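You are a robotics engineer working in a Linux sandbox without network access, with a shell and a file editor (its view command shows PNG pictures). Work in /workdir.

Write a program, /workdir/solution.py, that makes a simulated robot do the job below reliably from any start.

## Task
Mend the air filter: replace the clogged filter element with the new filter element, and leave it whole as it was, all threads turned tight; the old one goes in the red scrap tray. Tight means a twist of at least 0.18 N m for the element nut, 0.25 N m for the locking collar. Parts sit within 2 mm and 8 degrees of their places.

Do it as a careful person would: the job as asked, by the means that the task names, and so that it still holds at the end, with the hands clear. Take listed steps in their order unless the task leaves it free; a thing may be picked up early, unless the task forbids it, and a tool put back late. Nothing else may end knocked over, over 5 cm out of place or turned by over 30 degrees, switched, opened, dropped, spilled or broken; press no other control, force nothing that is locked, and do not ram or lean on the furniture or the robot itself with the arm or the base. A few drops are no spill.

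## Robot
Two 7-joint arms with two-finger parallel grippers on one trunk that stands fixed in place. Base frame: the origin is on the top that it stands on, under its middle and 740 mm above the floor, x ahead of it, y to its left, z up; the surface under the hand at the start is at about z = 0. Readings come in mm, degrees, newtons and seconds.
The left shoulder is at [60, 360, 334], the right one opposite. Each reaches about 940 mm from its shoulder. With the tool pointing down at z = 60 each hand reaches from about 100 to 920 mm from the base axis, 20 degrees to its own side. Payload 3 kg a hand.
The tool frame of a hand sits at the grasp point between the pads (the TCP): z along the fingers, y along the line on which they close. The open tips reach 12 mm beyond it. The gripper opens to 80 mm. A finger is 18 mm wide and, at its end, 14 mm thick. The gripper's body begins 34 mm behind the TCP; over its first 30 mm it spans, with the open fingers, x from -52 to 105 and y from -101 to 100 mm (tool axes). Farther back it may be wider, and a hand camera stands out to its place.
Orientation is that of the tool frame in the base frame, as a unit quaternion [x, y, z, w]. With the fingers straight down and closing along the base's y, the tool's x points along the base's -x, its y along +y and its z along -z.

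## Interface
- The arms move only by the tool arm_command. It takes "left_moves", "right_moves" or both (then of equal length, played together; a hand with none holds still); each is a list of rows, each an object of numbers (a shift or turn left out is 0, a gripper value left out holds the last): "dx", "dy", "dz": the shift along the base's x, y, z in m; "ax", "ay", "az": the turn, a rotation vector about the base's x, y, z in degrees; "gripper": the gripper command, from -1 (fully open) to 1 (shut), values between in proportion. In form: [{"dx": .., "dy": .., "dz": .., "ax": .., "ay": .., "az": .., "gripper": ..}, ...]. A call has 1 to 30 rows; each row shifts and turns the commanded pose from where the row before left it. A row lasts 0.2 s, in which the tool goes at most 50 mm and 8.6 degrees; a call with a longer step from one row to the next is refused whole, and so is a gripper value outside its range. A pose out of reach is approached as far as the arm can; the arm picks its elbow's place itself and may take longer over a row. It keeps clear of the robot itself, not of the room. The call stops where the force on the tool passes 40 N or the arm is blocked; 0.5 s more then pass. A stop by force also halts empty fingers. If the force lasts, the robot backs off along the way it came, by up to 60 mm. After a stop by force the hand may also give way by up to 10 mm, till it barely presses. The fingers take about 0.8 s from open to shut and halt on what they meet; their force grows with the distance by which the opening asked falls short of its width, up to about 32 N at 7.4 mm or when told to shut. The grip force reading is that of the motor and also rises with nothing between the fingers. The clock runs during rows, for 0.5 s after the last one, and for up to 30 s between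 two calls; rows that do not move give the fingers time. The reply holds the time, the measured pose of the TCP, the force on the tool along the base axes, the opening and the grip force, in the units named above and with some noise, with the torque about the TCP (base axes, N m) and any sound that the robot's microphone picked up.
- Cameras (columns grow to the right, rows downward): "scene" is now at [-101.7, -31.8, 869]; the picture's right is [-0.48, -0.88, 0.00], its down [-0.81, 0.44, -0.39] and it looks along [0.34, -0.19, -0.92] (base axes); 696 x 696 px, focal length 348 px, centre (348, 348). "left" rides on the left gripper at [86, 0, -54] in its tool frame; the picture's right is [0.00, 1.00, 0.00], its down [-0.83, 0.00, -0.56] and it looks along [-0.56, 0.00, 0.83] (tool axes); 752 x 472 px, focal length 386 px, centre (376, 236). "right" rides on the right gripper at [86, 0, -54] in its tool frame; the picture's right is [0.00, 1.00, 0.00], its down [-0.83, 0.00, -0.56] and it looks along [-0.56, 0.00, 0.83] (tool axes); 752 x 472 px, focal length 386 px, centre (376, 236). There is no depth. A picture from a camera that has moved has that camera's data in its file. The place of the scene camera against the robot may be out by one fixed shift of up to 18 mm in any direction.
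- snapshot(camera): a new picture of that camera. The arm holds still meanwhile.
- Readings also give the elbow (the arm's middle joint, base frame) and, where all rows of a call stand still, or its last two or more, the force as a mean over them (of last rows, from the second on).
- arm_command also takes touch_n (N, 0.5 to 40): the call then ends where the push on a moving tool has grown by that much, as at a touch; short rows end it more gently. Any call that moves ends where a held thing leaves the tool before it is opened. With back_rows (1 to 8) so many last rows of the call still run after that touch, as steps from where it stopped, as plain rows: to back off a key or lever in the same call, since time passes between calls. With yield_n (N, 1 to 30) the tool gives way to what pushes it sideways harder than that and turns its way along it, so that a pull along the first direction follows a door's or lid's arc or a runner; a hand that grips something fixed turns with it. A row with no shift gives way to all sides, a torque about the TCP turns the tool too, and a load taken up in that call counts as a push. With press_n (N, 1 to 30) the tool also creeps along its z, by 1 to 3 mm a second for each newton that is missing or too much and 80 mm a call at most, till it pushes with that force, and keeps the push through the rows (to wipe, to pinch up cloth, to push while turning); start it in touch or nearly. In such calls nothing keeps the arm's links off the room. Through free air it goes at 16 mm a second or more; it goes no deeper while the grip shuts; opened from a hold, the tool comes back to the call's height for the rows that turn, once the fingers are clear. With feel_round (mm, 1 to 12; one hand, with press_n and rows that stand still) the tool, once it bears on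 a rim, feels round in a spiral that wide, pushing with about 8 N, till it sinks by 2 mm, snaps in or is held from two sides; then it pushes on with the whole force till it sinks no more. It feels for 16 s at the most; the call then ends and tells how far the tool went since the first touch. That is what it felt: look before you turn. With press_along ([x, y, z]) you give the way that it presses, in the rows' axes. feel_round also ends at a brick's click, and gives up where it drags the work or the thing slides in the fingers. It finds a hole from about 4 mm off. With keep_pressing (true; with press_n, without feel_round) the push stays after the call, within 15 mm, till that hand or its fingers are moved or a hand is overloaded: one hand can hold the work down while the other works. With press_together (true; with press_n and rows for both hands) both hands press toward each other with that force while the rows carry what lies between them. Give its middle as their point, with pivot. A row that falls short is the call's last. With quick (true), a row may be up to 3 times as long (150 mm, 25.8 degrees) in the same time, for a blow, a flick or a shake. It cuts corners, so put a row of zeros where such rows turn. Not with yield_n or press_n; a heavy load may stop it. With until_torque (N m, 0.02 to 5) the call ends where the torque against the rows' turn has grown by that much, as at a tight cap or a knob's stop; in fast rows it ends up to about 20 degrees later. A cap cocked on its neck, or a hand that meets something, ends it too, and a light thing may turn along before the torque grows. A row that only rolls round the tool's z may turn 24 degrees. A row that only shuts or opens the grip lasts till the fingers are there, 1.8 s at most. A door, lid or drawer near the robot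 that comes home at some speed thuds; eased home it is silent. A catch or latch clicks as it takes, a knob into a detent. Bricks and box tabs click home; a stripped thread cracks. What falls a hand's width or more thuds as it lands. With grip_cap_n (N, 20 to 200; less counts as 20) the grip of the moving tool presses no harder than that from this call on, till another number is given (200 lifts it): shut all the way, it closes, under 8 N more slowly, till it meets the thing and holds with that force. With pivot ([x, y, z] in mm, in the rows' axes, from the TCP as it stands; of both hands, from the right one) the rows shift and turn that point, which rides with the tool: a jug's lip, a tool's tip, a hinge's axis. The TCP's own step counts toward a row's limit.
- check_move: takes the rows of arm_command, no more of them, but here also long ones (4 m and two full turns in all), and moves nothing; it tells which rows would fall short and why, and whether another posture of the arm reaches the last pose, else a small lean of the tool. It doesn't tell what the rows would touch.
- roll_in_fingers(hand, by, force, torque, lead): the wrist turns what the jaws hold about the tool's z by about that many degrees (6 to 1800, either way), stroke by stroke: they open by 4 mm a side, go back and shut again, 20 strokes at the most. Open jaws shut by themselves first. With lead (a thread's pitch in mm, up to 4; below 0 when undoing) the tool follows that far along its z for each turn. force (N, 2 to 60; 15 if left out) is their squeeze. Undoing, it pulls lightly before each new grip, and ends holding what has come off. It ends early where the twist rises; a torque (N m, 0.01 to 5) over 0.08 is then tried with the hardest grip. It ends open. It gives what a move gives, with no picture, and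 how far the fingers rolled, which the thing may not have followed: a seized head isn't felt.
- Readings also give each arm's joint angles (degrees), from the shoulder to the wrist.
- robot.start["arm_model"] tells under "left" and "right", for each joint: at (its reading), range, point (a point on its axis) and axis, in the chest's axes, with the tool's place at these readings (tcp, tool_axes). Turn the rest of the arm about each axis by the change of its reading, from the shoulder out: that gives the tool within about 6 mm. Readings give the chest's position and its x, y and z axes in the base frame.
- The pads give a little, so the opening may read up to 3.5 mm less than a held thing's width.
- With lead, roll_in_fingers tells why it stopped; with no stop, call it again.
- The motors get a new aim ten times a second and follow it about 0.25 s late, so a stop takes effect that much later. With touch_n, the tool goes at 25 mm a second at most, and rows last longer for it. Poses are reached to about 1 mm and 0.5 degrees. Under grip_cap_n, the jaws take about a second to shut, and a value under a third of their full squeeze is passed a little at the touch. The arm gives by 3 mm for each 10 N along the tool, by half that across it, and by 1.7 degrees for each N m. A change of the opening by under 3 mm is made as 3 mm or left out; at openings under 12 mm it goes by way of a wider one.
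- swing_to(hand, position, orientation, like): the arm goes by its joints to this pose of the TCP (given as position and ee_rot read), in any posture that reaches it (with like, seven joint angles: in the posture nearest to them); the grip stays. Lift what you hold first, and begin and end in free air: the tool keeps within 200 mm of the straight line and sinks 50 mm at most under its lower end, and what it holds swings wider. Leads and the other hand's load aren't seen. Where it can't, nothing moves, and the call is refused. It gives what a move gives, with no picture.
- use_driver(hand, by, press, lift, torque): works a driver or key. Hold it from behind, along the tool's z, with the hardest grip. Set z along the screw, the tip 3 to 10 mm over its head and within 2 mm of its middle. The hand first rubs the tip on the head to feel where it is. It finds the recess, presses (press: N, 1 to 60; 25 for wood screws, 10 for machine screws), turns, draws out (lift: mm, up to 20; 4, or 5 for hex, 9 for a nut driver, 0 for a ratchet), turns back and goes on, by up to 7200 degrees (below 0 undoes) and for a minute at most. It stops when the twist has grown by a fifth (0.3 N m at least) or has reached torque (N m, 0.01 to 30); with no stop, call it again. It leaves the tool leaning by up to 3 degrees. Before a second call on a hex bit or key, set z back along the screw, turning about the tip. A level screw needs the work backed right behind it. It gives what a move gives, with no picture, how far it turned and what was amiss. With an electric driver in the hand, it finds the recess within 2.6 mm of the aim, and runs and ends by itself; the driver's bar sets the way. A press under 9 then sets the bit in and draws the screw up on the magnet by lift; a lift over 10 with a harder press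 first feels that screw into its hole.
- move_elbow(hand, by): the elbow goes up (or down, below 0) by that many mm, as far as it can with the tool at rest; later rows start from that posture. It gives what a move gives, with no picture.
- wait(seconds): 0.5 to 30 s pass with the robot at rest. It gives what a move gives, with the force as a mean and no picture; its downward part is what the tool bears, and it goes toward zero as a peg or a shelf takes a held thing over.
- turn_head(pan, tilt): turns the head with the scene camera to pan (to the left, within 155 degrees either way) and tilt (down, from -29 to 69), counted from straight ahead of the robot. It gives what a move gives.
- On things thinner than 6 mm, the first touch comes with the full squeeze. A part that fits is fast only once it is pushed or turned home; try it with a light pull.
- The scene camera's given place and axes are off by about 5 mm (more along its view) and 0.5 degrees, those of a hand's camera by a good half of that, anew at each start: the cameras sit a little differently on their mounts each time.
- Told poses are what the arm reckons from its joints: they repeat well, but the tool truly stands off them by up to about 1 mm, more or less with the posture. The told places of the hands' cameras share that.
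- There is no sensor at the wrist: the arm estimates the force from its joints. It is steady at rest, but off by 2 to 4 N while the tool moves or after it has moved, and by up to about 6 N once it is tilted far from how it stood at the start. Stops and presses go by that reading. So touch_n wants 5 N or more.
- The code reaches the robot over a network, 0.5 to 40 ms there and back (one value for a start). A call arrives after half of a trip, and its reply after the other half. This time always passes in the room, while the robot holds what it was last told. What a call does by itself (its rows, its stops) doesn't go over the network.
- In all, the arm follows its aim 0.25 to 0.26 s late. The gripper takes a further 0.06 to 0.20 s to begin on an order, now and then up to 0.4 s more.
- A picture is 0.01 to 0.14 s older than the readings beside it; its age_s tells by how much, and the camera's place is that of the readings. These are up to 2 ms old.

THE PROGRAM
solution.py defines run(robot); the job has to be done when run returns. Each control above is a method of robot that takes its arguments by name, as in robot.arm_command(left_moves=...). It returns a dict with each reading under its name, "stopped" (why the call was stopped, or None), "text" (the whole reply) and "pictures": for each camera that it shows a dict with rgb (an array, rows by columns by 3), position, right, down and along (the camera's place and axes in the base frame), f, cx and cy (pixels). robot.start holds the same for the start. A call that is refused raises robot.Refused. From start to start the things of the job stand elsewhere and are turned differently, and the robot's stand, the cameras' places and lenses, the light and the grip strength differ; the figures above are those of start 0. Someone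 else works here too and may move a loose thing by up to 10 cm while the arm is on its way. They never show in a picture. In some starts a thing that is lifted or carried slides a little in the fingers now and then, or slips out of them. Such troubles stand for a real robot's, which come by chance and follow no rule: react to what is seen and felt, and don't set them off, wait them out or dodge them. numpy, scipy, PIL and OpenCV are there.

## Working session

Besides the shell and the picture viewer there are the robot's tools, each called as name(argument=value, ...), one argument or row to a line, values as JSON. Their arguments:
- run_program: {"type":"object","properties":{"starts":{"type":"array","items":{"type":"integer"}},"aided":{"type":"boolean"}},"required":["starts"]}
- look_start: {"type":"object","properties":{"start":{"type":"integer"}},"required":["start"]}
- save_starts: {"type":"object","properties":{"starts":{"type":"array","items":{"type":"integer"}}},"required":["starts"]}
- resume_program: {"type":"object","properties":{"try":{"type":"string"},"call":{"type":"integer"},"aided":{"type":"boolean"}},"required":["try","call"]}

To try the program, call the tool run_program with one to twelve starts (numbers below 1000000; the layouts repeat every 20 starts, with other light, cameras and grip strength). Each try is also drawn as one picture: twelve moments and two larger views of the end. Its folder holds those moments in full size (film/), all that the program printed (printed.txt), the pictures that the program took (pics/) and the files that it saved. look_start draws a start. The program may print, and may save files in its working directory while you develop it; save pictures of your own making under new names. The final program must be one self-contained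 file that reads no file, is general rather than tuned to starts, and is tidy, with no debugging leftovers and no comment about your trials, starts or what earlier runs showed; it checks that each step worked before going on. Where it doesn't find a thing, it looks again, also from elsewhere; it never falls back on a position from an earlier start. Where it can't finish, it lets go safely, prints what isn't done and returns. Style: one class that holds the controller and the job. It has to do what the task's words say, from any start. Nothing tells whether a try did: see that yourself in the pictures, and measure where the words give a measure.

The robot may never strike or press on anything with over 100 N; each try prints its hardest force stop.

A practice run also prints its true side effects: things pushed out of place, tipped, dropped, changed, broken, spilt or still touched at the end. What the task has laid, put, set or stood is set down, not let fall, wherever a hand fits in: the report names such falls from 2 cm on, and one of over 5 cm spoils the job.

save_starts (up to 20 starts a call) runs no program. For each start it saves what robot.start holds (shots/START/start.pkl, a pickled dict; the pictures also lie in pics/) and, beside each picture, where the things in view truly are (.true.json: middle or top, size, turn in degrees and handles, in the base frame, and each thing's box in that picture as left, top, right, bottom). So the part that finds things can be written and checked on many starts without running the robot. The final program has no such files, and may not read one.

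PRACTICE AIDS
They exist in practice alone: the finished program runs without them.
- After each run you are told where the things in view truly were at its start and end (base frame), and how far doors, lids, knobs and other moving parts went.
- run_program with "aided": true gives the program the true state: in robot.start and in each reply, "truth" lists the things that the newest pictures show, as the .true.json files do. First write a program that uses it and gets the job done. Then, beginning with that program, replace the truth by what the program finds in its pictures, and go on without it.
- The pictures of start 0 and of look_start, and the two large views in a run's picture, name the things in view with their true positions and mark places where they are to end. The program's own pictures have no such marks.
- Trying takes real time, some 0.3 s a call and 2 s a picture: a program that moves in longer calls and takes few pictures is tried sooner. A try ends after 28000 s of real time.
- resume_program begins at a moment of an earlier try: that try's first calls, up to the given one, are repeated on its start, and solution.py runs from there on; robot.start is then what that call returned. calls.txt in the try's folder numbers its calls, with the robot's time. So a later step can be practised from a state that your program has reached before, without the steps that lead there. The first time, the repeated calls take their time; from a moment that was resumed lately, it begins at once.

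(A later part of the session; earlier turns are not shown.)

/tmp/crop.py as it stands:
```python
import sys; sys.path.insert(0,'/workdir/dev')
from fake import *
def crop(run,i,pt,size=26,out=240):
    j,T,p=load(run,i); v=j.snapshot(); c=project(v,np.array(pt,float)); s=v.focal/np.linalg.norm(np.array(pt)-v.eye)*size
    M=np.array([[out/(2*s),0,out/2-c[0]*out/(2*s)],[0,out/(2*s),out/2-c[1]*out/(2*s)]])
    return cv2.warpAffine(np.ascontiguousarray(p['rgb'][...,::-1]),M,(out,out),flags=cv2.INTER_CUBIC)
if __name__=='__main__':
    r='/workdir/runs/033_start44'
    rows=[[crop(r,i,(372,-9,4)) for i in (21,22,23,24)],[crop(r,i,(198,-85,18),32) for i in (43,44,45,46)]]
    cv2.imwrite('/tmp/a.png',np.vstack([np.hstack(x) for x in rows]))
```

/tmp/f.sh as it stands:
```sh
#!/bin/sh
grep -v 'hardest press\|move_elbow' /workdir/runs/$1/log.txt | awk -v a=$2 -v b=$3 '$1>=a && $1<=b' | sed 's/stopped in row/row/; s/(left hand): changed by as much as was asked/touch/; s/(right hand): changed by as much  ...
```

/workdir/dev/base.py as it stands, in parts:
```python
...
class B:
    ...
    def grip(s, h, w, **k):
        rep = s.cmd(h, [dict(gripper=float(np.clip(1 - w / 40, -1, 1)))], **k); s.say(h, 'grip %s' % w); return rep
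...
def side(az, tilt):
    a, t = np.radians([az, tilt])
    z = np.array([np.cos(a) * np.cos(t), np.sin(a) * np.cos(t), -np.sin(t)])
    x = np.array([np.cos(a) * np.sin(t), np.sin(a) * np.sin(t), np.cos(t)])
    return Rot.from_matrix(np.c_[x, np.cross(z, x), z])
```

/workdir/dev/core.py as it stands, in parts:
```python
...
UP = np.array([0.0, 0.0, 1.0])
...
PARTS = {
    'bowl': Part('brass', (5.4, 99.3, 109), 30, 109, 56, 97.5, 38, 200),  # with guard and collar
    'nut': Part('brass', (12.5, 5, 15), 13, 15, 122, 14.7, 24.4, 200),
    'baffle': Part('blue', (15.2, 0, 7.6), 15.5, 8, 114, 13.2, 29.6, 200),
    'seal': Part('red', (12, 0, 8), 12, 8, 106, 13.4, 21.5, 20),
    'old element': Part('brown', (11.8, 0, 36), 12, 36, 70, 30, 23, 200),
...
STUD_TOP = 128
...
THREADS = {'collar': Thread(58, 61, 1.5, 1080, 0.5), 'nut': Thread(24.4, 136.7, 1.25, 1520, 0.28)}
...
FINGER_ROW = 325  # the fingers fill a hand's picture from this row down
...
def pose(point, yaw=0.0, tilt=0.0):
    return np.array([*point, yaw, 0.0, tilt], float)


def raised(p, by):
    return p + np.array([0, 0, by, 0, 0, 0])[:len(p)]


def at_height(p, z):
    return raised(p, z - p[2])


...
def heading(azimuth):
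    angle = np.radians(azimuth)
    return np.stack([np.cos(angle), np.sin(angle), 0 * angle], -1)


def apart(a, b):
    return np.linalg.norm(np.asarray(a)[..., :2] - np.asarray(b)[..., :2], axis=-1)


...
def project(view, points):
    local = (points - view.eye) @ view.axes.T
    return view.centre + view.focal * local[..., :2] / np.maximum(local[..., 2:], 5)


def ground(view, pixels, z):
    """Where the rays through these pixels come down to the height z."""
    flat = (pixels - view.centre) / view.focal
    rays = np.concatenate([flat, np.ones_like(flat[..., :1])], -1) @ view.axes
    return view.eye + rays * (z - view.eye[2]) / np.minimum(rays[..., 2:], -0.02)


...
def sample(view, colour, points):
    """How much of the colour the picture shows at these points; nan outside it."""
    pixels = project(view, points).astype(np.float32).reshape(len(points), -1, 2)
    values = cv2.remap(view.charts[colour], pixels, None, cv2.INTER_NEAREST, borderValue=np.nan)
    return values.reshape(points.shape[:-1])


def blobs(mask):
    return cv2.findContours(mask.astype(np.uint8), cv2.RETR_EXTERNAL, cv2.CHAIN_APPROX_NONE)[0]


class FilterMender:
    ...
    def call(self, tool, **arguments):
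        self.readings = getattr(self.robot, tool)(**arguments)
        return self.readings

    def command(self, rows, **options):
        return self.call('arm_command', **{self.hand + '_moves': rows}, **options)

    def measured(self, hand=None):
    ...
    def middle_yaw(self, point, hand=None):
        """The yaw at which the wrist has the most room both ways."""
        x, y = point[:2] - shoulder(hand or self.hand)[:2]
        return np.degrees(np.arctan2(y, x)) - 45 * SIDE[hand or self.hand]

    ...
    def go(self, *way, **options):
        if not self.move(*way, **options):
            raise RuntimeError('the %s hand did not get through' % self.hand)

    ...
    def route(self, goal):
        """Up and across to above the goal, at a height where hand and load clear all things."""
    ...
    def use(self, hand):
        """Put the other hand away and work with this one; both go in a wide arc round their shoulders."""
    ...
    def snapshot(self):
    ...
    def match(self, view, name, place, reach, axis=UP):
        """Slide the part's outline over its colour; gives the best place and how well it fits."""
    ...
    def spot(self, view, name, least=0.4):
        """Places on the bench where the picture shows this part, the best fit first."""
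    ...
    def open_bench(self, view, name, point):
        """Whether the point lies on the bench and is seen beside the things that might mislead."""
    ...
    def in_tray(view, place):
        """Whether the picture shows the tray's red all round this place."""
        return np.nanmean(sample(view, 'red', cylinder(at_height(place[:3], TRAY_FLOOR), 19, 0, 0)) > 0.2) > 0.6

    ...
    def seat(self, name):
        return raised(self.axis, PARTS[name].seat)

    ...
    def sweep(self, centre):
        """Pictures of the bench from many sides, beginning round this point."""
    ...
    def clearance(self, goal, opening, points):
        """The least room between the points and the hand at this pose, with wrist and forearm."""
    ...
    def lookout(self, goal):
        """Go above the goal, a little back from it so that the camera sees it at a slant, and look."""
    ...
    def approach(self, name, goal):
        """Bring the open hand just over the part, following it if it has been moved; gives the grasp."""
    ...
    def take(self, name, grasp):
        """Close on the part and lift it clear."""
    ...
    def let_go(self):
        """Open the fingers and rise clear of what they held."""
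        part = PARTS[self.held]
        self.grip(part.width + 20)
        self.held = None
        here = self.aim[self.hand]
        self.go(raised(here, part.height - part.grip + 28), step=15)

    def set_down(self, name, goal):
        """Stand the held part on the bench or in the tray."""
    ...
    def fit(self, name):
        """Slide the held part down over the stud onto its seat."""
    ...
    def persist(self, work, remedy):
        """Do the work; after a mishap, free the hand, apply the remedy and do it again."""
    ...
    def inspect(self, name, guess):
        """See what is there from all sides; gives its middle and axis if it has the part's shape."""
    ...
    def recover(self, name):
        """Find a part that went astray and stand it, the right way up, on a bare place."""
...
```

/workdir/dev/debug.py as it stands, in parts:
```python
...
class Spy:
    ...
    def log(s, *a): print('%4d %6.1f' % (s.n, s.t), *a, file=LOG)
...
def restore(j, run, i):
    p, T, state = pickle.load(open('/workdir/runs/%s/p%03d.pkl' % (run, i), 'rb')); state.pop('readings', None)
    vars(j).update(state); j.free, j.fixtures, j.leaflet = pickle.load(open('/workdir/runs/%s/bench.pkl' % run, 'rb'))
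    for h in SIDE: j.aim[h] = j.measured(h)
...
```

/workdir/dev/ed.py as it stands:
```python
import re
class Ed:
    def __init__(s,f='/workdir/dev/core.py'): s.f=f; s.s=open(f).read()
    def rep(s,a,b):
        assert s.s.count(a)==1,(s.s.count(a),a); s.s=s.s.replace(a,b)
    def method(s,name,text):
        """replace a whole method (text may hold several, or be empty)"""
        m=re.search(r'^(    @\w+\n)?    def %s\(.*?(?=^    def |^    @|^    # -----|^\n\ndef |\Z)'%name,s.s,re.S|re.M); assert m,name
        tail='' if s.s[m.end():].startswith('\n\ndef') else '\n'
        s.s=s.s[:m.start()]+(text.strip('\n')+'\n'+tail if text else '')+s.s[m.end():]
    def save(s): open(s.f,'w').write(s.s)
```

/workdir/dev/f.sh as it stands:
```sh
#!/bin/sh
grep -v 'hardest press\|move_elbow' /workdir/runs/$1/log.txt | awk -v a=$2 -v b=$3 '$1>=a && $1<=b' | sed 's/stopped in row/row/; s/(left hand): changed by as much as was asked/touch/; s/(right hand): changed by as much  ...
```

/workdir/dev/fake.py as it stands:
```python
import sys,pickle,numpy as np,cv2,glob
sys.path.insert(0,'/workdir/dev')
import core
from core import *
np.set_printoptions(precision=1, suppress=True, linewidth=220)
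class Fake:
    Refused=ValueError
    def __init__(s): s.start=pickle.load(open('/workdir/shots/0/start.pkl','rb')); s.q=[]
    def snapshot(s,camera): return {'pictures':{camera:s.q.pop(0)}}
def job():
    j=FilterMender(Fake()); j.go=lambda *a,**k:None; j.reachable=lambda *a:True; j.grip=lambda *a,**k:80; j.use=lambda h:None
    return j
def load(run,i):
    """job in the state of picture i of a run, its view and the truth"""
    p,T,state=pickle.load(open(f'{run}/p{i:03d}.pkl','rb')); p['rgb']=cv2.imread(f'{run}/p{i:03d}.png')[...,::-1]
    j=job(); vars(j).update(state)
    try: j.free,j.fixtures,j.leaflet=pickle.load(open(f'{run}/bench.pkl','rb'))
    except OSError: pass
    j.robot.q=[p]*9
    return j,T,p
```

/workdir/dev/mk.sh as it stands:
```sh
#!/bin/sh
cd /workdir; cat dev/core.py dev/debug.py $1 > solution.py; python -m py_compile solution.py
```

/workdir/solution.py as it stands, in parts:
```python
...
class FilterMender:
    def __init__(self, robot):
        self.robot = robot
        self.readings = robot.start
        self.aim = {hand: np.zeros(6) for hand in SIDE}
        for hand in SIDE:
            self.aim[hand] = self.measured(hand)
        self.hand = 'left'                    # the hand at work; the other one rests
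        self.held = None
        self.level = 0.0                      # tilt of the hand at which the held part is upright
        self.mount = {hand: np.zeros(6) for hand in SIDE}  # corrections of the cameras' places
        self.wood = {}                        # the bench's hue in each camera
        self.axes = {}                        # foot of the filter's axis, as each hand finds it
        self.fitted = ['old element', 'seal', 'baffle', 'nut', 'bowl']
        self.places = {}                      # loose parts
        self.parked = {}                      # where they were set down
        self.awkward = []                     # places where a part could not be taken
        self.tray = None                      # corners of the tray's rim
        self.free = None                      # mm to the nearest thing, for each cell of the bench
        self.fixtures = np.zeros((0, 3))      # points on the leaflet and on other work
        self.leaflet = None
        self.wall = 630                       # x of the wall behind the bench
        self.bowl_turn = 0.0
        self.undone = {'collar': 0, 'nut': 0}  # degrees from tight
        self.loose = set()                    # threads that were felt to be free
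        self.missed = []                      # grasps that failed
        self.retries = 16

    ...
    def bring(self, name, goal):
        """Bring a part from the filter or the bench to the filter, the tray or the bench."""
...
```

```bash
cd /workdir; cat > /tmp/e.py <<'E'
import sys; sys.path.insert(0,'/workdir/dev')
from ed import Ed
e=Ed()
e.rep('''        place, quality = self.match(self.snapshot(), name, raised(release[:3], -part.grip), 8)
        if quality < 0.25 or apart(place, self.axis) > 5:
''','''        if not self.seated(self.snapshot(), name):
''')
e.rep('''    def look(self):''','''    def seated(self, view, name):
        """Whether the picture shows the part in its place in the filter."""
        lift = self.undone[name] / 360 * THREADS[name].pitch if name == 'nut' else 0
        place, quality = self.match(view, name, raised(self.seat(name), lift), 8)
        return quality > 0.25 and apart(place, self.axis) < 5

    def look(self):''')
e.rep('''        self.persist(work, lambda: name in self.fitted or self.recover(name))
''','''
        def remedy():
            if name in self.fitted:
                self.use('left')
                self.grip(80)
                if self.seated(self.lookout(pose(raised(self.axis, 215), self.middle_yaw(self.axis)))[0], name):
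                    return
                self.fitted.remove(name)
            self.recover(name)
        self.persist(work, remedy)
''')
e.rep('''        self.aim[self.hand] = self.measured()
        self.go(self.route(self.aim[self.hand])[0], step=15)
''','''        here = self.aim[self.hand] = self.measured()
        self.go(at_height(here, max(here[2], 215)), step=15)
''')
e.rep('''        for view in self.sweep(self.places.get(name, self.axis)):''','''        for view in self.sweep(self.places.get(name, self.axis)):''')
e.save()
E
python /tmp/e.py; grep -n 'bring nut bench\|done.*bowl\|look' runs/035_start78/log.txt | head -8 | cut -c1-150
cat > dev/x5.py <<'E'
def experiment(j):
    s=j.robot; restore(j,RUN,PIC); j.held=None; j.parked.update(j.places); j.awkward=[]
    def truth(*names):
        return [(n,s.T[n]['centre'],s.T[n]['tilt']) for n in names]
    def drop(name,a,b,k):
        j.take(name,j.approach(name,'bench')); a=pose(a,-60); b=pose(b,-60); j.go(*j.route(a),a)
        rows=j.rows([b],45,8); rows[k]['gripper']=-1.0; j.command(rows); j.aim[j.hand]=j.measured()
        j.held=None; j.call('wait',seconds=2); j.go(pose([330,100,330])); v,seen=j.look(); j.go(pose([330,150,330])); j.look(); print('dropped',seen,truth(name,'collar','guard'),round(s.t))
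    def mend(name):
        j.persist(lambda: j.recover(name), lambda: None); print('   recovered',truth(name,'collar','guard'),round(s.t))
    exec(PLAN)
E
```

```text
6:  28   20.0    look p008 [ 410.   -29.1  300.  -176.     0.     0. ] tray [1.8 1.8]; new element [-1.3  2.2]
14: 186  213.7    look p009 [291.  136.  242.5 -44.1   0.    0. ] tray [-0.6  3.6]
16: 192  220.6    look p010 [323.7 103.4 137.  -44.3  -0.1   0.1] bowl [-0.  2.]; new element [0.6 1. ]
17: 192  220.6    done {'bowl': ([324.0, 102.0, 55.0], -88.0, 0)}
18: 192  220.6 >> bring nut bench left
29: 249  347.1    look p011 [187.5  43.4 159.7 -22.    0.    0. ] tray [1.5 2.8]; bowl [0.8 2.5]; new element [2.3 1.9]
31: 255  353.8    look p012 [195.5  40.   43.  -22.3  -0.    0.1] nut [-0.3  1.4]
36: 271  368.6    look p013 [ 396.4  -89.3  158.2 -188.8    0.     0. ] bowl [-2.4  4.2]; new element [-1.   2.1]
```

```bash
cd /workdir; cat > /tmp/plan.py <<'E'
RUN,PIC='035_start78',10
PLAN='''
drop('bowl',[260,90,242],[440,130,242],0)
mend('bowl')
drop('bowl',[420,140,242],[240,90,242],0)
mend('bowl')
drop('bowl',[340,120,242],[342,120,242],0)
'''
E
cat dev/x5.py /tmp/plan.py > /tmp/x.py; sh dev/mk.sh /tmp/x.py; sed -i 's/self.retries = 16/self.retries = 0/' solution.py; sed -i 's/j.awkward=\[\]/j.awkward=[]; j.retries=0/' dev/x5.py solution.py
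```

```text
(no output)
```

resume_program(
  try="035_start78",
  call=192,
  aided=true,
)

```text
start 78: the program ran to its end; ended at 334 s after 133 calls; force stops 0; side effects: none; picture: runs/036_start78/film.png
truly, at the start (base frame, mm): new filter element middle [320.0, -123.0, 18.0], turned 165.0 degrees; clear filter bowl middle [280.0, -40.0, 111.0], turned -90.0 degrees; slotted guard middle [280.0, -40.0, 100.0], turned -90.0 degrees; element nut middle [280.0, -40.0, 129.0], turned -90.0 degrees; locking collar middle [280.0, -40.0, 58.0], turned -90.0 degrees; scrap top [186.0, -128.0, 4.0], turned -165.0 degrees; filter leaflet middle [607.0, -79.0, 133.0], turned -96.0 degrees; ribbed grip middle [398.0, 345.0, 54.0], turned -90.0 degrees
truly, at the end (base frame, mm): swirl ring middle [280.0, -40.0, 65.0], turned -90.0 degrees; new filter element middle [320.0, -123.0, 18.0], turned 165.0 degrees; element seal middle [280.0, -40.0, 110.0], turned -90.0 degrees; baffle disc middle [280.0, -40.0, 118.0], turned -90.0 degrees; clear filter bowl middle [424.0, 49.0, 24.0], turned -9.0 degrees; slotted guard middle [425.0, 57.0, 25.0], turned -7.0 degrees; element nut middle [280.0, -40.0, 129.0], turned -90.0 degrees; locking collar middle [427.0, 98.0, 30.0], turned -25.0 degrees; clogged filter element middle [280.0, -40.0, 88.0], turned -90.0 degrees; scrap top [186.0, -128.0, 4.0], turned -165.0 degrees; filter leaflet middle [607.0, -79.0, 133.0], turned -96.0 degrees; red scrap tray middle [186.0, -128.0, 11.0], turned -165.0 degrees
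dropped ['new element'] [('bowl', [263.0, 88.0, 55.0], 0), ('collar', [264.0, 87.0, 9.0], 0), ('guard', [264.0, 87.0, 44.0], 0)] 240
   recovered [('bowl', [263.0, 88.0, 55.0], 0), ('collar', [264.0, 87.0, 9.0], 0), ('guard', [264.0, 87.0, 44.0], 0)] 252
dropped ['new element'] [('bowl', [424.0, 49.0, 24.0], 95), ('collar', [427.0, 98.0, 30.0], 94), ('guard', [425.0, 57.0, 25.0], 95)] 273
iddle, axis = self.search(name)
                   ~~~~~~~~~~~^^^^^^
  File "solution.py", line 1241, in g
    try: r = f(self, *a, **k)
             ~^^^^^^^^^^^^^^^
  File "solution.py", line 882, in search
    raise RuntimeError('the %s was not found' % name)
RuntimeError: the bowl was not found
```

```bash
cd /workdir; dev/f.sh 036_start78 20 140 150 | grep -v 'touch_n' | head -30; ls runs/036_start78/p*.png | wc -l
```

```text
 21 239.8 look p003 [330. 150. 330. 0. 0. 0.] new element [0.7 1.8]
 21 239.8 >> search bowl left
 25 241.6 look p004 [274.2 104.2 310. 0. 0. 0. ] bowl [0.3 1.1]
 37 251.6 inspect bowl [263.3 89.1 104.2] p008 (array([263.3, 89.4, 103.9]), [0.0, 0.0, 1.0]) true [263.0, 88.0, 55.0] 0
 39 251.6 plan left [ 263.3 89.4 97.5 -173.1 0. 0. ]
 43 254.8 look p009 [ 313.8 95.5 165. -173.1 0. 0. ] tray [ 3.9 -0.1]; bowl [0.5 1. ]; new element [0.5 2.3]
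 46 256.0 look p010 [ 263.3 89.4 137. -173.1 0. 0. ] tray [2.4 4.7]; bowl [0.5 1.2]
 47 256.8 >> take bowl [ 263.5 89.2 97.5 -173.1 0. 0. ] left
 50 261.5 held bowl [-0.4 1.1 44. 0. ] tcp [264.2 89.2 118. ] w 37.4
 52 267.1 !! SLID bowl [-126.7 136.9 219.1 95. ] tcp [240.7 89.6 242.1] w 80.0
 52 267.1 {} p [240.7 89.6 242.1] F [0.6, 1.3, 0.2] Tz 0.08 w 80.0 heard: thud, thud
 53 269.6 wait {'seconds': 2} p [240.9 89.4 242.5] F [0.4, 1.7, 0.0] Tz 0.07 w 80.0 
 55 271.7 look p011 [330. 100. 330. 0. 0. 0.] new element [0.5 1.8]
 57 272.7 look p012 [330. 150. 330. 0. 0. 0.] new element [0.5 2.3]
 57 272.7 >> search bowl left
 61 274.6 look p013 [213.5 89.2 310. 0. 0. 0. ] tray [0.9 2.7]; new element [1.6 2.3]
 64 277.5 look p014 [263.5 139.2 310. -90. 0. 0. ] tray [0.3 3.7]; new element [0.8 2.1]
 67 280.3 look p015 [ 313.5 89.2 310. -180. 0. 0. ] tray [2.5 2.5]; new element [0.3 3.1]
 70 285.3 look p016 [220. 80. 310. 0. 0. 0.] tray [0.8 2.8]; new element [1.4 2.4]
 73 286.7 look p017 [220. 230. 310. 0. 0. 0.] 
 76 288.3 look p018 [ 70. 80. 310. 0. 0. 0.] tray [2.1 3.8]; new element [3. 2.8]
 79 290.5 look p019 [370. 80. 310. 0. 0. 0.] new element [0.5 1.7]
 82 292.2 look p020 [220. -70. 310. 0. 0. 0.] tray [1.2 1.3]; new element [1.4 2.5]
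 86 294.4 look p021 [370. 230. 310. 0. 0. 0.] 
 89 297.6 look p022 [ 70. -70. 310. 0. 0. 0.] tray [2.3 2. ]; new element [3.3 3. ]
 92 300.4 look p023 [370. -70. 310. 0. 0. 0.] new element [0.3 1.7]
 95 302.8 look p024 [ 220. -220. 310. 0. 0. 0.] tray [1.6 2.7]; new element [1.7 3.3]
 99 304.9 look p025 [ 370. -220. 310. 0. 0. 0.] new element [-0.1 2.4]
 102 309.5 look p026 [ 313.3 105. 310. -150. 0. 0. ] tray [11.1 5.9]; new element [-0.2 3.2]
 105 311.6 look p027 [ 313.3 255. 310. -150. 0. 0. ] tray [ 191. -121.4]; new element [0.7 3.2]
37
```

```bash
cd /workdir; cat > /tmp/c2.py <<'E'
import sys; sys.path.insert(0,'/tmp')
from crop import *
r='/workdir/runs/036_start78'
rows=[[crop(r,i,(424,49,24),85,400) for i in (11,19,23)]]
cv2.imwrite('/tmp/a.png',np.vstack([np.hstack(x) for x in rows]))
E
python /tmp/c2.py
```

```text
(no output)
```

View /tmp/a.png

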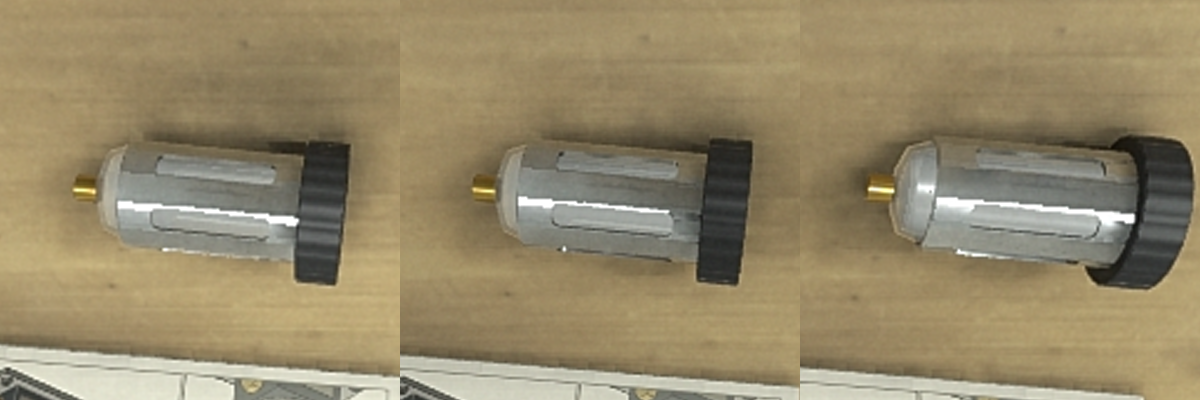

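```bash
cd /workdir; cat > /tmp/e.py <<'E'
import sys; sys.path.insert(0,'/workdir/dev')
from ed import Ed
e=Ed()
e.rep('''    def spot_tray(self, view):''','''    @staticmethod
    def spot_toppled(view):
        """Knob and axis of the bowl, wherever the picture may show it lying on its side."""
        ways = heading(np.arange(0, 360, 2))
        collar = np.stack([across * np.cross(UP, ways) + up * UP - 93 * ways
                           for across, up in ((-24, 25), (-12, 35), (0, 38), (12, 35), (24, 25))], 1)
        for blob in blobs(view.charts['brass'] > 0.5):
            knob = ground(view, blob[:, 0].mean(0), 21)
            black = np.nan_to_num(sample(view, 'black', knob + collar)) * (project(view, knob + collar)[..., 1] < FINGER_ROW)
            score = black.mean(1)
            if score.max() > 0.7 and cv2.contourArea(blob) > 30:
                way = (score > 0.9 * score.max()) @ ways
                yield knob, way / np.linalg.norm(way) - 0.08 * UP

    def spot_tray(self, view):''')
e.rep('''            black = np.nan_to_num(sample(view, 'black', knob + collar)) * (project(view, knob + collar)[..., 1] < FINGER_ROW)
            score = black.mean(1)
''','''            clear = project(view, knob + collar)[..., 1] < FINGER_ROW
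            score = np.mean(clear & (sample(view, 'black', knob + collar) > 0.4), axis=1)
''')
e.method('search','''
    def search(self, name):
        """Find a part on the stud or on the bench; gives the middle and the axis of its mark."""
        self.use('left')
        self.grip(80)
        decoys = []
        for view in self.sweep(self.places.get(name, self.axis)):
            on_stud = max((self.match(view, name, raised(self.axis, z), 4)
                           for z in range(PARTS[name].seat, STUD_TOP + 5, 6)), key=lambda entry: entry[1])
            guesses = [(raised(place, np.mean(PARTS[name].mark[1:])), None)
                       for place, _ in [on_stud] * bool(on_stud[1] > 0.35) + self.spot(view, name, 0.15)]
            if name == 'bowl':
                guesses.extend(self.spot_toppled(view))
            for guess, axis in guesses:
                if all(np.linalg.norm(guess - decoy) > 20 for decoy in decoys):
                    found = self.inspect(name, guess)
                    if found and (name != 'bowl' or (found[0][2] > 50) == (axis is None)):
                        return found if axis is None else (found[0] + 2.5 * axis, axis)
                    decoys.append(guess)
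        raise RuntimeError('the %s was not found' % name)
''')
e.rep('''        radius, bottom, top = part.mark
        floor = middle[2] - (top - bottom) / 2 * axis[2] - radius * np.hypot(*axis[:2])
''','''        _, bottom, top = part.mark
        floor = middle[2] - (top - bottom) / 2 * axis[2] - part.width / 2 * np.hypot(*axis[:2])
''')
e.rep("level = np.clip(tilt - lean, -20, 45)","level = np.clip(tilt - lean, -50 if name == 'bowl' else -20, 45)")
e.rep('''self.clearance(goal, PARTS[name].width + 22, points) if point[2] < 90 or name != 'bowl' else 20''','''self.clearance(goal, PARTS[name].width + 22, points)''')
e.rep('''        self.let_go()
        view, seen = self.look()
        if name not in seen or goal == 'tray' and not self.in_tray(view, self.places[name]):
            raise RuntimeError('the %s is not where it was set down' % name)
''','''        self.let_go()
''')
e.rep('''            if goal == 'filter':
                self.fit(name)
            else:
                self.set_down(name, goal)
''','''            if goal == 'filter':
                self.fit(name)
                return
            self.set_down(name, goal)
            view, seen = self.look()
            if name not in seen or goal == 'tray' and not self.in_tray(view, self.places[name]):
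                raise RuntimeError('the %s is not where it was set down' % name)
''')
e.save()
E
python /tmp/e.py; cat > /tmp/t.py <<'E'
import sys; sys.path.insert(0,'/workdir/dev')
from fake import *
for i in range(2,37):
    j,T,p=load('/workdir/runs/036_start78',i); v=j.snapshot(); print(i,[(k.round(0).tolist(),np.round(a,2).tolist()) for k,a in j.spot_toppled(v)],end='; ')
E
python /tmp/t.py; grep -n '^5[0-9] ' runs/036_start78/calls.txt | head -3; head -3 runs/036_start78/calls.txt; tail -1 runs/036_start78/calls.txt
```

```text
2 []; 3 []; 4 []; 5 [([320.0, -85.0, 21.0], [0.54, -0.84, -0.08])]; 6 []; 7 []; 8 []; 9 []; 10 []; 11 [([420.0, 0.0, 21.0], [-0.0, -1.0, -0.08])]; 12 []; 13 []; 14 []; 15 []; 16 []; 17 []; 18 []; 19 [([420.0, 1.0, 21.0], [0.0, -1.0, -0.08])]; 20 []; 21 []; 22 []; 23 []; 24 []; 25 []; 26 []; 27 []; 28 []; 29 [([420.0, -1.0, 21.0], [1.0, 0.03, -0.08])]; 30 [([225.0, -56.0, 21.0], [-0.97, -0.24, -0.08])]; 31 []; 32 []; 33 []; 34 []; 35 []; 36 [([270.0, 3.0, 21.0], [-0.59, 0.81, -0.08]), ([419.0, 2.0, 21.0], [0.87, 0.5, -0.08])]; 50:50 31.3 s arm_command
51:51 32.5 s move_elbow
52:52 33.8 s arm_command
1 3.2 s arm_command
2 3.9 s arm_command
3 5.8 s arm_command
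325 334.1 s snapshot
```

```bash
cd /workdir; cat > /tmp/t.py <<'E'
import sys; sys.path.insert(0,'/workdir/dev')
from fake import *
rows=[]
for i in (12,23,29,36):
    j,T,p=load('/workdir/runs/036_start78',i); v=j.snapshot(); im=p['rgb'][...,::-1].copy()
    im[v.charts['black']>0.4]=(255,0,255); im[v.charts['brass']>0.5]=(0,255,0)
    rows.append(cv2.resize(im,None,fx=.8,fy=.8))
cv2.imwrite('/tmp/a.png',np.vstack([np.hstack(rows[:2]),np.hstack(rows[2:])]))
E
python /tmp/t.py
```

```text
(no output)
```

View /tmp/a.png

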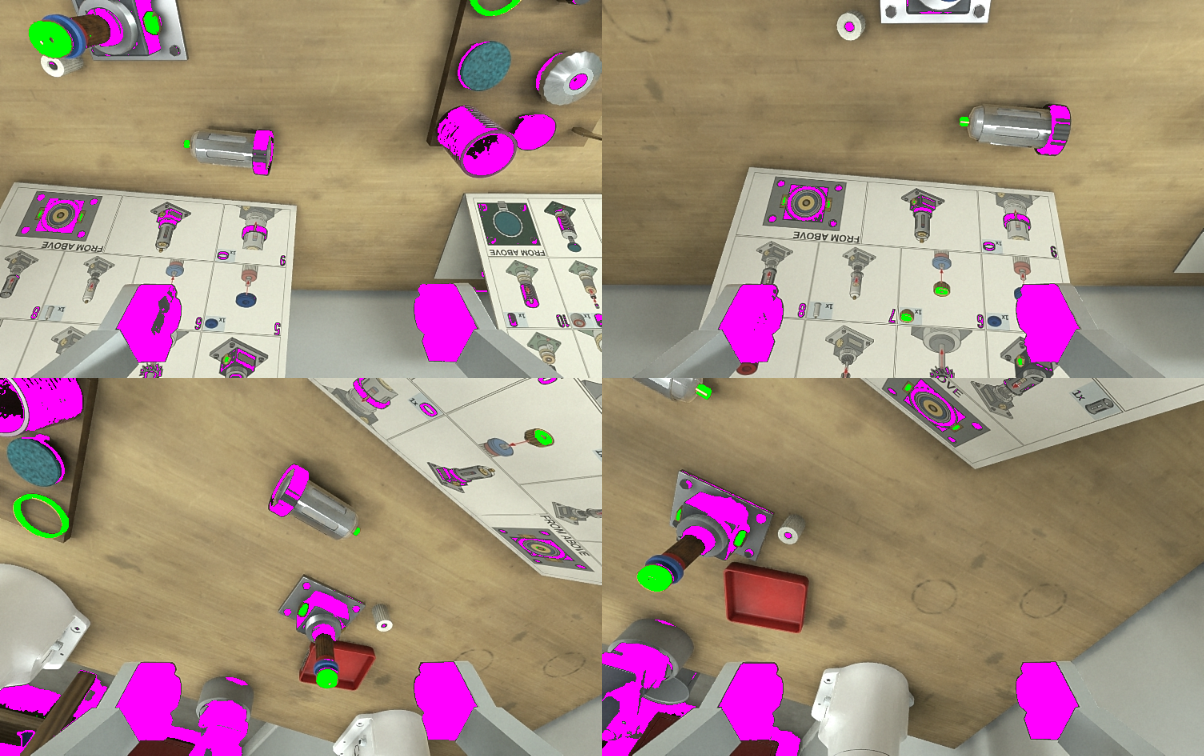

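```bash
cd /workdir; cat > /tmp/e.py <<'E'
import sys; sys.path.insert(0,'/workdir/dev')
from ed import Ed
e=Ed()
e.method('spot_toppled','''
    def spot_toppled(self, view):
        """Knob and axis of the bowl, wherever the picture shows it lying on its side."""
        ways = heading(np.arange(0, 360, 2))

        def share(colour, knob, alongs, acrosses, up):
            points = [knob - along * ways + across * np.cross(UP, ways) + up * UP
                      for along in alongs for across in acrosses]
            return np.mean(sample(view, colour, np.array(points)) > 0.3, axis=0)
        for blob in blobs(view.charts['brass'] > 0.5):
            knob = ground(view, blob[:, 0].mean(0), 21)
            if cv2.contourArea(blob) > 20 and self.open_bench(view, 'bowl', knob):
                score = (share('wood', knob, (35, 55, 75), (-38, -30, 30, 38), 5)
                         - share('wood', knob, (35, 55, 75), (-20, -10, 0, 10, 20), 5))
                score *= share('black', knob, (89, 96), (-16, -8, 0, 8, 16), 34) > 0.35
                if score.max() > 0.5:
                    way = (score > 0.85 * score.max()) @ ways
                    yield knob, way / np.linalg.norm(way) - 0.08 * UP
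''')
e.save()
E
python /tmp/e.py; cat > /tmp/t.py <<'E'
import sys; sys.path.insert(0,'/workdir/dev')
from fake import *
for i in range(2,37):
    j,T,p=load('/workdir/runs/036_start78',i); v=j.snapshot(); print(i,[(k.round(0)[:2].tolist(),np.round(a,2)[:2].tolist()) for k,a in j.spot_toppled(v)],end='; ')
E
python /tmp/t.py
```

```text
2 []; 3 []; 4 []; 5 []; 6 []; 7 []; 8 [([223.0, 142.0], [-0.59, 0.81])]; 9 []; 10 []; 11 [([420.0, 0.0], [0.05, -1.0])]; 12 [([420.0, 0.0], [0.03, -1.0])]; 13 []; 14 []; 15 []; 16 []; 17 []; 18 []; 19 [([420.0, 1.0], [-0.12, -0.99])]; 20 [([416.0, 2.0], [-0.24, -0.97])]; 21 [([421.0, -2.0], [-0.1, -0.99])]; 22 []; 23 [([424.0, 1.0], [-0.05, -1.0]), ([417.0, 1.0], [-0.16, -0.99])]; 24 [([420.0, 1.0], [-0.14, -0.99])]; 25 [([420.0, 1.0], [-0.03, -1.0])]; 26 []; 27 []; 28 []; 29 [([420.0, -1.0], [-0.09, -1.0])]; 30 []; 31 []; 32 []; 33 [([423.0, 1.0], [-0.03, -1.0])]; 34 []; 35 []; 36 []; 
```

```bash
cd /workdir; cat > /tmp/plan.py <<'E'
RUN,PIC='036_start78',12
PLAN='''
j.leaflet=pickle.load(open('/workdir/runs/035_start78/bench.pkl','rb'))[2]
mend('bowl')
drop('bowl',[260,90,242],[440,130,242],1)
mend('bowl')
drop('bowl',[400,140,242],[240,120,242],1)
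mend('bowl')
j.bring('bowl','filter')
print(truth('bowl','collar','guard'))
'''
E
cp runs/035_start78/bench.pkl runs/036_start78/; cat dev/x5.py /tmp/plan.py > /tmp/x.py; sh dev/mk.sh /tmp/x.py; sed -i 's/j.retries=0/j.retries=3/' solution.py
```

```text
(no output)
```

resume_program(
  try="036_start78",
  call=249,
  aided=true,
)

```text
start 78: the program ran to its end; ended at 506 s after 226 calls; force stops 0; side effects: none; picture: runs/037_start78/film.png
truly, at the start (base frame, mm): new filter element middle [320.0, -123.0, 18.0], turned 165.0 degrees; clear filter bowl middle [280.0, -40.0, 111.0], turned -90.0 degrees; slotted guard middle [280.0, -40.0, 100.0], turned -90.0 degrees; element nut middle [280.0, -40.0, 129.0], turned -90.0 degrees; locking collar middle [280.0, -40.0, 58.0], turned -90.0 degrees; scrap top [186.0, -128.0, 4.0], turned -165.0 degrees; filter leaflet middle [607.0, -79.0, 133.0], turned -96.0 degrees; ribbed grip middle [398.0, 345.0, 54.0], turned -90.0 degrees
truly, at the end (base frame, mm): swirl ring middle [280.0, -40.0, 65.0], turned -90.0 degrees; new filter element middle [320.0, -123.0, 18.0], turned 165.0 degrees; baffle disc middle [280.0, -40.0, 118.0], turned -90.0 degrees; clear filter bowl middle [280.0, -40.0, 111.0], turned -130.0 degrees; slotted guard middle [280.0, -40.0, 100.0], turned -149.0 degrees; element nut middle [280.0, -40.0, 129.0], turned -90.0 degrees; locking collar middle [280.0, -40.0, 63.0], turned -104.0 degrees; clogged filter element middle [280.0, -40.0, 88.0], turned -90.0 degrees; scrap top [186.0, -128.0, 4.0], turned -165.0 degrees; red scrap tray middle [186.0, -128.0, 11.0], turned -165.0 degrees; filter leaflet middle [607.0, -79.0, 133.0], turned -96.0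 degrees; ribbed grip middle [398.0, 345.0, 54.0], turned -90.0 degrees
   recovered [('bowl', [317.0, 159.0, 55.0], 0), ('collar', [317.0, 159.0, 9.0], 0), ('guard', [317.0, 159.0, 44.0], 0)] 414
dropped ['bowl', 'new element'] [('bowl', [339.0, 105.0, 55.0], 0), ('collar', [339.0, 104.0, 9.0], 0), ('guard', [339.0, 105.0, 44.0], 0)] 435
   recovered [('bowl', [339.0, 105.0, 55.0], 0), ('collar', [339.0, 104.0, 9.0], 0), ('guard', [339.0, 105.0, 44.0], 0)] 447
dropped ['bowl', 'new element'] [('bowl', [336.0, 127.0, 55.0], 0), ('collar', [335.0, 128.0, 9.0], 0), ('guard', [336.0, 127.0, 44.0], 0)] 469
   recovered [('bowl', [336.0, 127.0, 55.0], 0), ('collar', [335.0, 128.0, 9.0], 0), ('guard', [336.0, 127.0, 44.0], 0)] 481
[('bowl', [280.0, -40.0, 111.0], 0), ('collar', [280.0, -40.0, 63.0], 0), ('guard', [280.0, -40.0, 100.0], 0)]
```

```bash
cd /workdir; dev/f.sh 037_start78 0 175 190 | grep -v ' look ' | head -40
```

```text
 0 0.0 >> search bowl left
 28 299.4 inspect bowl [420.2 0.5 21. ] p008 (array([421.2, 1.3, 19.7]), [0.0, 0.0, 1.0]) true [424.0, 49.0, 24.0] 95
 36 309.1 >> take bowl [421.3 5.5 20. -92. 0. 0. ] left
 39 313.3 held bowl [43.4 1. -4.6 95. ] tcp [421.1 5.6 38.9] w 35.5
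 39 313.3 pick_up True level -50.0
 41 316.3 !! SLID bowl [44.4 0.4 -4.7 45. ] tcp [324. 104. 242.2] w 35.5
 46 322.0 !! SLID bowl [53.5 0.8 39.2 97. ] tcp [324.1 103.8 91.2] w 58.4
 47 323.1 >> search bowl left
 63 338.7 inspect bowl [325.4 59.8 21. ] p014 (array([326.5, 60.6, 17.8]), [0.0, 0.0, 1.0]) true [325.0, 108.0, 25.0] 97
 68 345.9 >> take bowl [326.2 64.7 18.2 -86. 0. 0. ] left
 71 349.7 held bowl [43.1 1.3 -6.2 97. ] tcp [326.9 64.9 38.8] w 35.8
 71 349.7 pick_up True level -50.0
 73 352.7 !! SLID bowl [43.7 1.3 -6.5 47. ] tcp [324.4 103.9 243.3] w 35.8
 78 358.4 !! SLID bowl [68. 2.1 24.6 96. ] tcp [324.4 104. 91.9] w 57.8
 79 359.5 >> search bowl left
 95 375.3 inspect bowl [320.4 81. 21. ] p020 (array([324.7, 81.2, 18.3]), [0.0, 0.0, 1.0]) true [326.0, 129.0, 24.0] 96
 103 384.6 >> take bowl [325.1 85.3 18.6 -96. 0. 15. ] left
 106 388.8 held bowl [43.5 -2.4 5.8 96. ] tcp [325.2 85.5 38.2] w 35.4
 106 388.8 pick_up True level -50.0
 108 392.1 !! SLID bowl [44.5 -1.4 5.4 32. ] tcp [324. 103.4 242.4] w 35.4
 112 396.6 {'touch_n': 6} p [324.6 103.1 97. ] F [-0.3, 0.2, -0.5] Tz -0.12 w 35.4 row 13 touch
 113 397.7 !! SLID bowl [56.1 -4.6 -7.4 16. ] tcp [324.6 103.1 96.9] w 58.2
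 114 398.9 >> search bowl left
 130 413.7 inspect bowl [316.1 160.1 104.2] p026 (array([316.6, 160.2, 103.5]), [0.0, 0.0, 1.0]) true [317.0, 159.0, 55.0] 0
 132 413.7 plan left [ 316.6 160.2 97.5 -157.9 0. 0. ]
 141 419.9 >> take bowl [ 317.5 160.4 97.5 -157.9 0. 0. ] left
 144 424.1 held bowl [-1.1 1.4 42.4 0. ] tcp [317.6 160.7 117.4] w 37.4
 145 427.8 !! SLID bowl [-2.4 -0.8 41.7 0. ] tcp [260.4 89.5 241.7] w 37.4
 146 429.5 !! SLID bowl [ 28.5 -100.2 188. 0. ] tcp [441. 129.8 242.5] w 79.8
 146 429.5 {} p [441. 129.8 242.5] F [-1.3, 0.7, -0.1] Tz 0.08 w 79.8 heard: thud, thud
 147 432.0 wait {'seconds': 2} p [440.5 129.8 242.6] F [-1.0, 0.4, -0.2] Tz 0.04 w 79.8 
 151 435.1 >> search bowl left
 167 447.2 inspect bowl [338.4 106.6 104.1] p035 (array([338.3, 106.4, 103.3]), [0.0, 0.0, 1.0]) true [339.0, 105.0, 55.0] 0
 169 447.2 plan left [ 338.3 106.4 97.5 -147.3 0. 0. ]
```

```bash
cd /workdir; sed -i "s/-50 if name == 'bowl' else -20/-66 if name == 'bowl' else -20/" dev/core.py; cat > /tmp/plan.py <<'E'
RUN,PIC='036_start78',12
PLAN='''
mend('bowl')
j.bring('bowl','filter')
print(truth('bowl','collar','guard'))
'''
E
cat dev/x5.py /tmp/plan.py > /tmp/x.py; sh dev/mk.sh /tmp/x.py; sed -i 's/j.retries=0/j.retries=3/' solution.py
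```

```text
(no output)
```

resume_program(
  try="036_start78",
  call=249,
  aided=true,
)

```text
start 78: the program ran to its end; ended at 368 s after 88 calls; force stops 0; side effects: none; picture: runs/038_start78/film.png
truly, at the start (base frame, mm): new filter element middle [320.0, -123.0, 18.0], turned 165.0 degrees; clear filter bowl middle [280.0, -40.0, 111.0], turned -90.0 degrees; slotted guard middle [280.0, -40.0, 100.0], turned -90.0 degrees; element nut middle [280.0, -40.0, 129.0], turned -90.0 degrees; locking collar middle [280.0, -40.0, 58.0], turned -90.0 degrees; scrap top [186.0, -128.0, 4.0], turned -165.0 degrees; filter leaflet middle [607.0, -79.0, 133.0], turned -96.0 degrees; ribbed grip middle [398.0, 345.0, 54.0], turned -90.0 degrees
truly, at the end (base frame, mm): swirl ring middle [280.0, -40.0, 65.0], turned -90.0 degrees; new filter element middle [320.0, -123.0, 18.0], turned 165.0 degrees; baffle disc middle [280.0, -40.0, 118.0], turned -90.0 degrees; clear filter bowl middle [279.0, -40.0, 111.0], turned 40.0 degrees; slotted guard middle [280.0, -40.0, 100.0], turned 26.0 degrees; element nut middle [280.0, -40.0, 129.0], turned -90.0 degrees; locking collar middle [280.0, -40.0, 63.0], turned 75.0 degrees; clogged filter element middle [280.0, -40.0, 88.0], turned -90.0 degrees; scrap top [186.0, -128.0, 4.0], turned -165.0 degrees; red scrap tray middle [186.0, -128.0, 11.0], turned -165.0 degrees; filter leaflet middle [607.0, -79.0, 133.0], turned -96.0 degrees; fleece disc middle [322.0, 345.0, 30.0], turned -90.0 degrees; exhaust ring middle [246.0, 341.0, 20.0], turned -90.0 degrees; ribbed grip middle [398.0, 345.0, 54.0], turned -90.0 degrees
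   recovered [('bowl', [312.0, 156.0, 55.0], 0), ('collar', [312.0, 156.0, 9.0], 0), ('guard', [312.0, 157.0, 44.0], 0)] 342
[('bowl', [279.0, -40.0, 111.0], 0), ('collar', [280.0, -40.0, 63.0], 0), ('guard', [280.0, -40.0, 100.0], 0)]
```

```bash
cd /workdir; dev/f.sh 038_start78 0 175 190 | grep -v ' look ' | head -24
```

```text
 0 0.0 >> search bowl left
 28 299.4 inspect bowl [420. 0.8 21. ] p008 (array([421.1, 1.3, 19.6]), [0.0, 0.0, 1.0]) true [424.0, 49.0, 24.0] 95
 32 306.2 >> take bowl [421.3 5.4 19.9 -92. 0. 0. ] left
 35 310.5 held bowl [43.5 0.4 -4.5 95. ] tcp [421. 5.5 39.6] w 35.7
 35 310.5 pick_up True level -66.0
 37 314.1 !! SLID bowl [44.8 1.3 -4.9 29. ] tcp [324.1 104.9 242. ] w 35.7
 41 318.6 {'touch_n': 6} p [324.2 104.8 98.2] F [1.0, 0.9, -2.8] Tz 0.05 w 35.7 row 13 touch
 42 319.5 !! SLID bowl [ 48.8 1.8 -13.2 21. ] tcp [324.2 104.8 98.2] w 57.8
 43 320.6 >> search bowl left
 63 342.1 inspect bowl [310.6 158.8 104.1] p015 (array([312.1, 158.1, 103.9]), [0.0, 0.0, 1.0]) true [312.0, 156.0, 55.0] 0
 63 342.1 >> bring bowl filter left
 65 342.1 plan left [ 312.1 158.1 97.5 -158.7 0. 0. ]
 77 350.2 >> take bowl [ 313.3 158.1 97.5 -158.7 0. 0. ] left
 80 354.3 held bowl [-2.4 1.2 43.3 0. ] tcp [313.8 157.8 118.3] w 37.4
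 85 366.4 {'touch_n': 7} p [281.6 -39. 154. ] F [-1.3, -0.3, 1.5] Tz 0.0 w 37.6 row 11 touch
 88 368.5 done {'bowl': ([279.0, -40.0, 111.0], 40.0, 0)}
 88 368.5 END cpu 2 {'swirl': ([280.0, -40.0, 65.0], -90.0, 0), 'new element': ([320.0, -123.0, 18.0], 165.0, 0), 'seal': ([280.0, -40.0, 110.0], -90.0, 0), 'baffle': ([280.0, -40.0, 118.0],
```

```bash
cd /workdir; cat > dev/x6.py <<'E'
# practice only: let go of held parts at random, to exercise the recovery
_plain = Spy.__getattr__
def _dropping(s, name):
    g = _plain(s, name)
    if name != 'arm_command': return g
    def h(**k):
        j = s.job; key = j.hand + '_moves'; rows = k[key]
        if 'rng' not in vars(s): s.rng = np.random.default_rng(int(abs(s.start['left_position'][0] * 10 + s.start['right_position'][1] * 1000))); s.drops = 0
        far = sum(np.linalg.norm([r.get(a, 0) for a in ('dx', 'dy', 'dz')]) for r in rows)
        if j.held and len(k) == 1 and far > 0.015 and j.aim[j.hand][5] < 60 and s.drops < 4 and s.rng.random() < DROP * (2 if far > 0.1 else 1):
            i = int(s.rng.integers(len(rows))); rows = [dict(r) for r in rows[:i + 3]]; rows[i]['gripper'] = float(1 - (PARTS[j.held].width + 12) / 40)
            s.drops += 1; held, j.held = j.held, None; j.busy = held
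            g(**{key: rows + [{}] * 2}); rep = g(**{key: [{'gripper': 1.0}]}); j.held = held
            s.log('   !! DROP', held, 'at', np.array(rep[j.hand + '_position']), 'w', rep[j.hand + '_grip_width'])
            return {**rep, 'stopped': 'the held thing left the tool'}
        return g(**k)
    return h
Spy.__getattr__ = _dropping
DROP = 0.06
E
sh dev/mk.sh dev/x6.py
```

```text
(no output)
```

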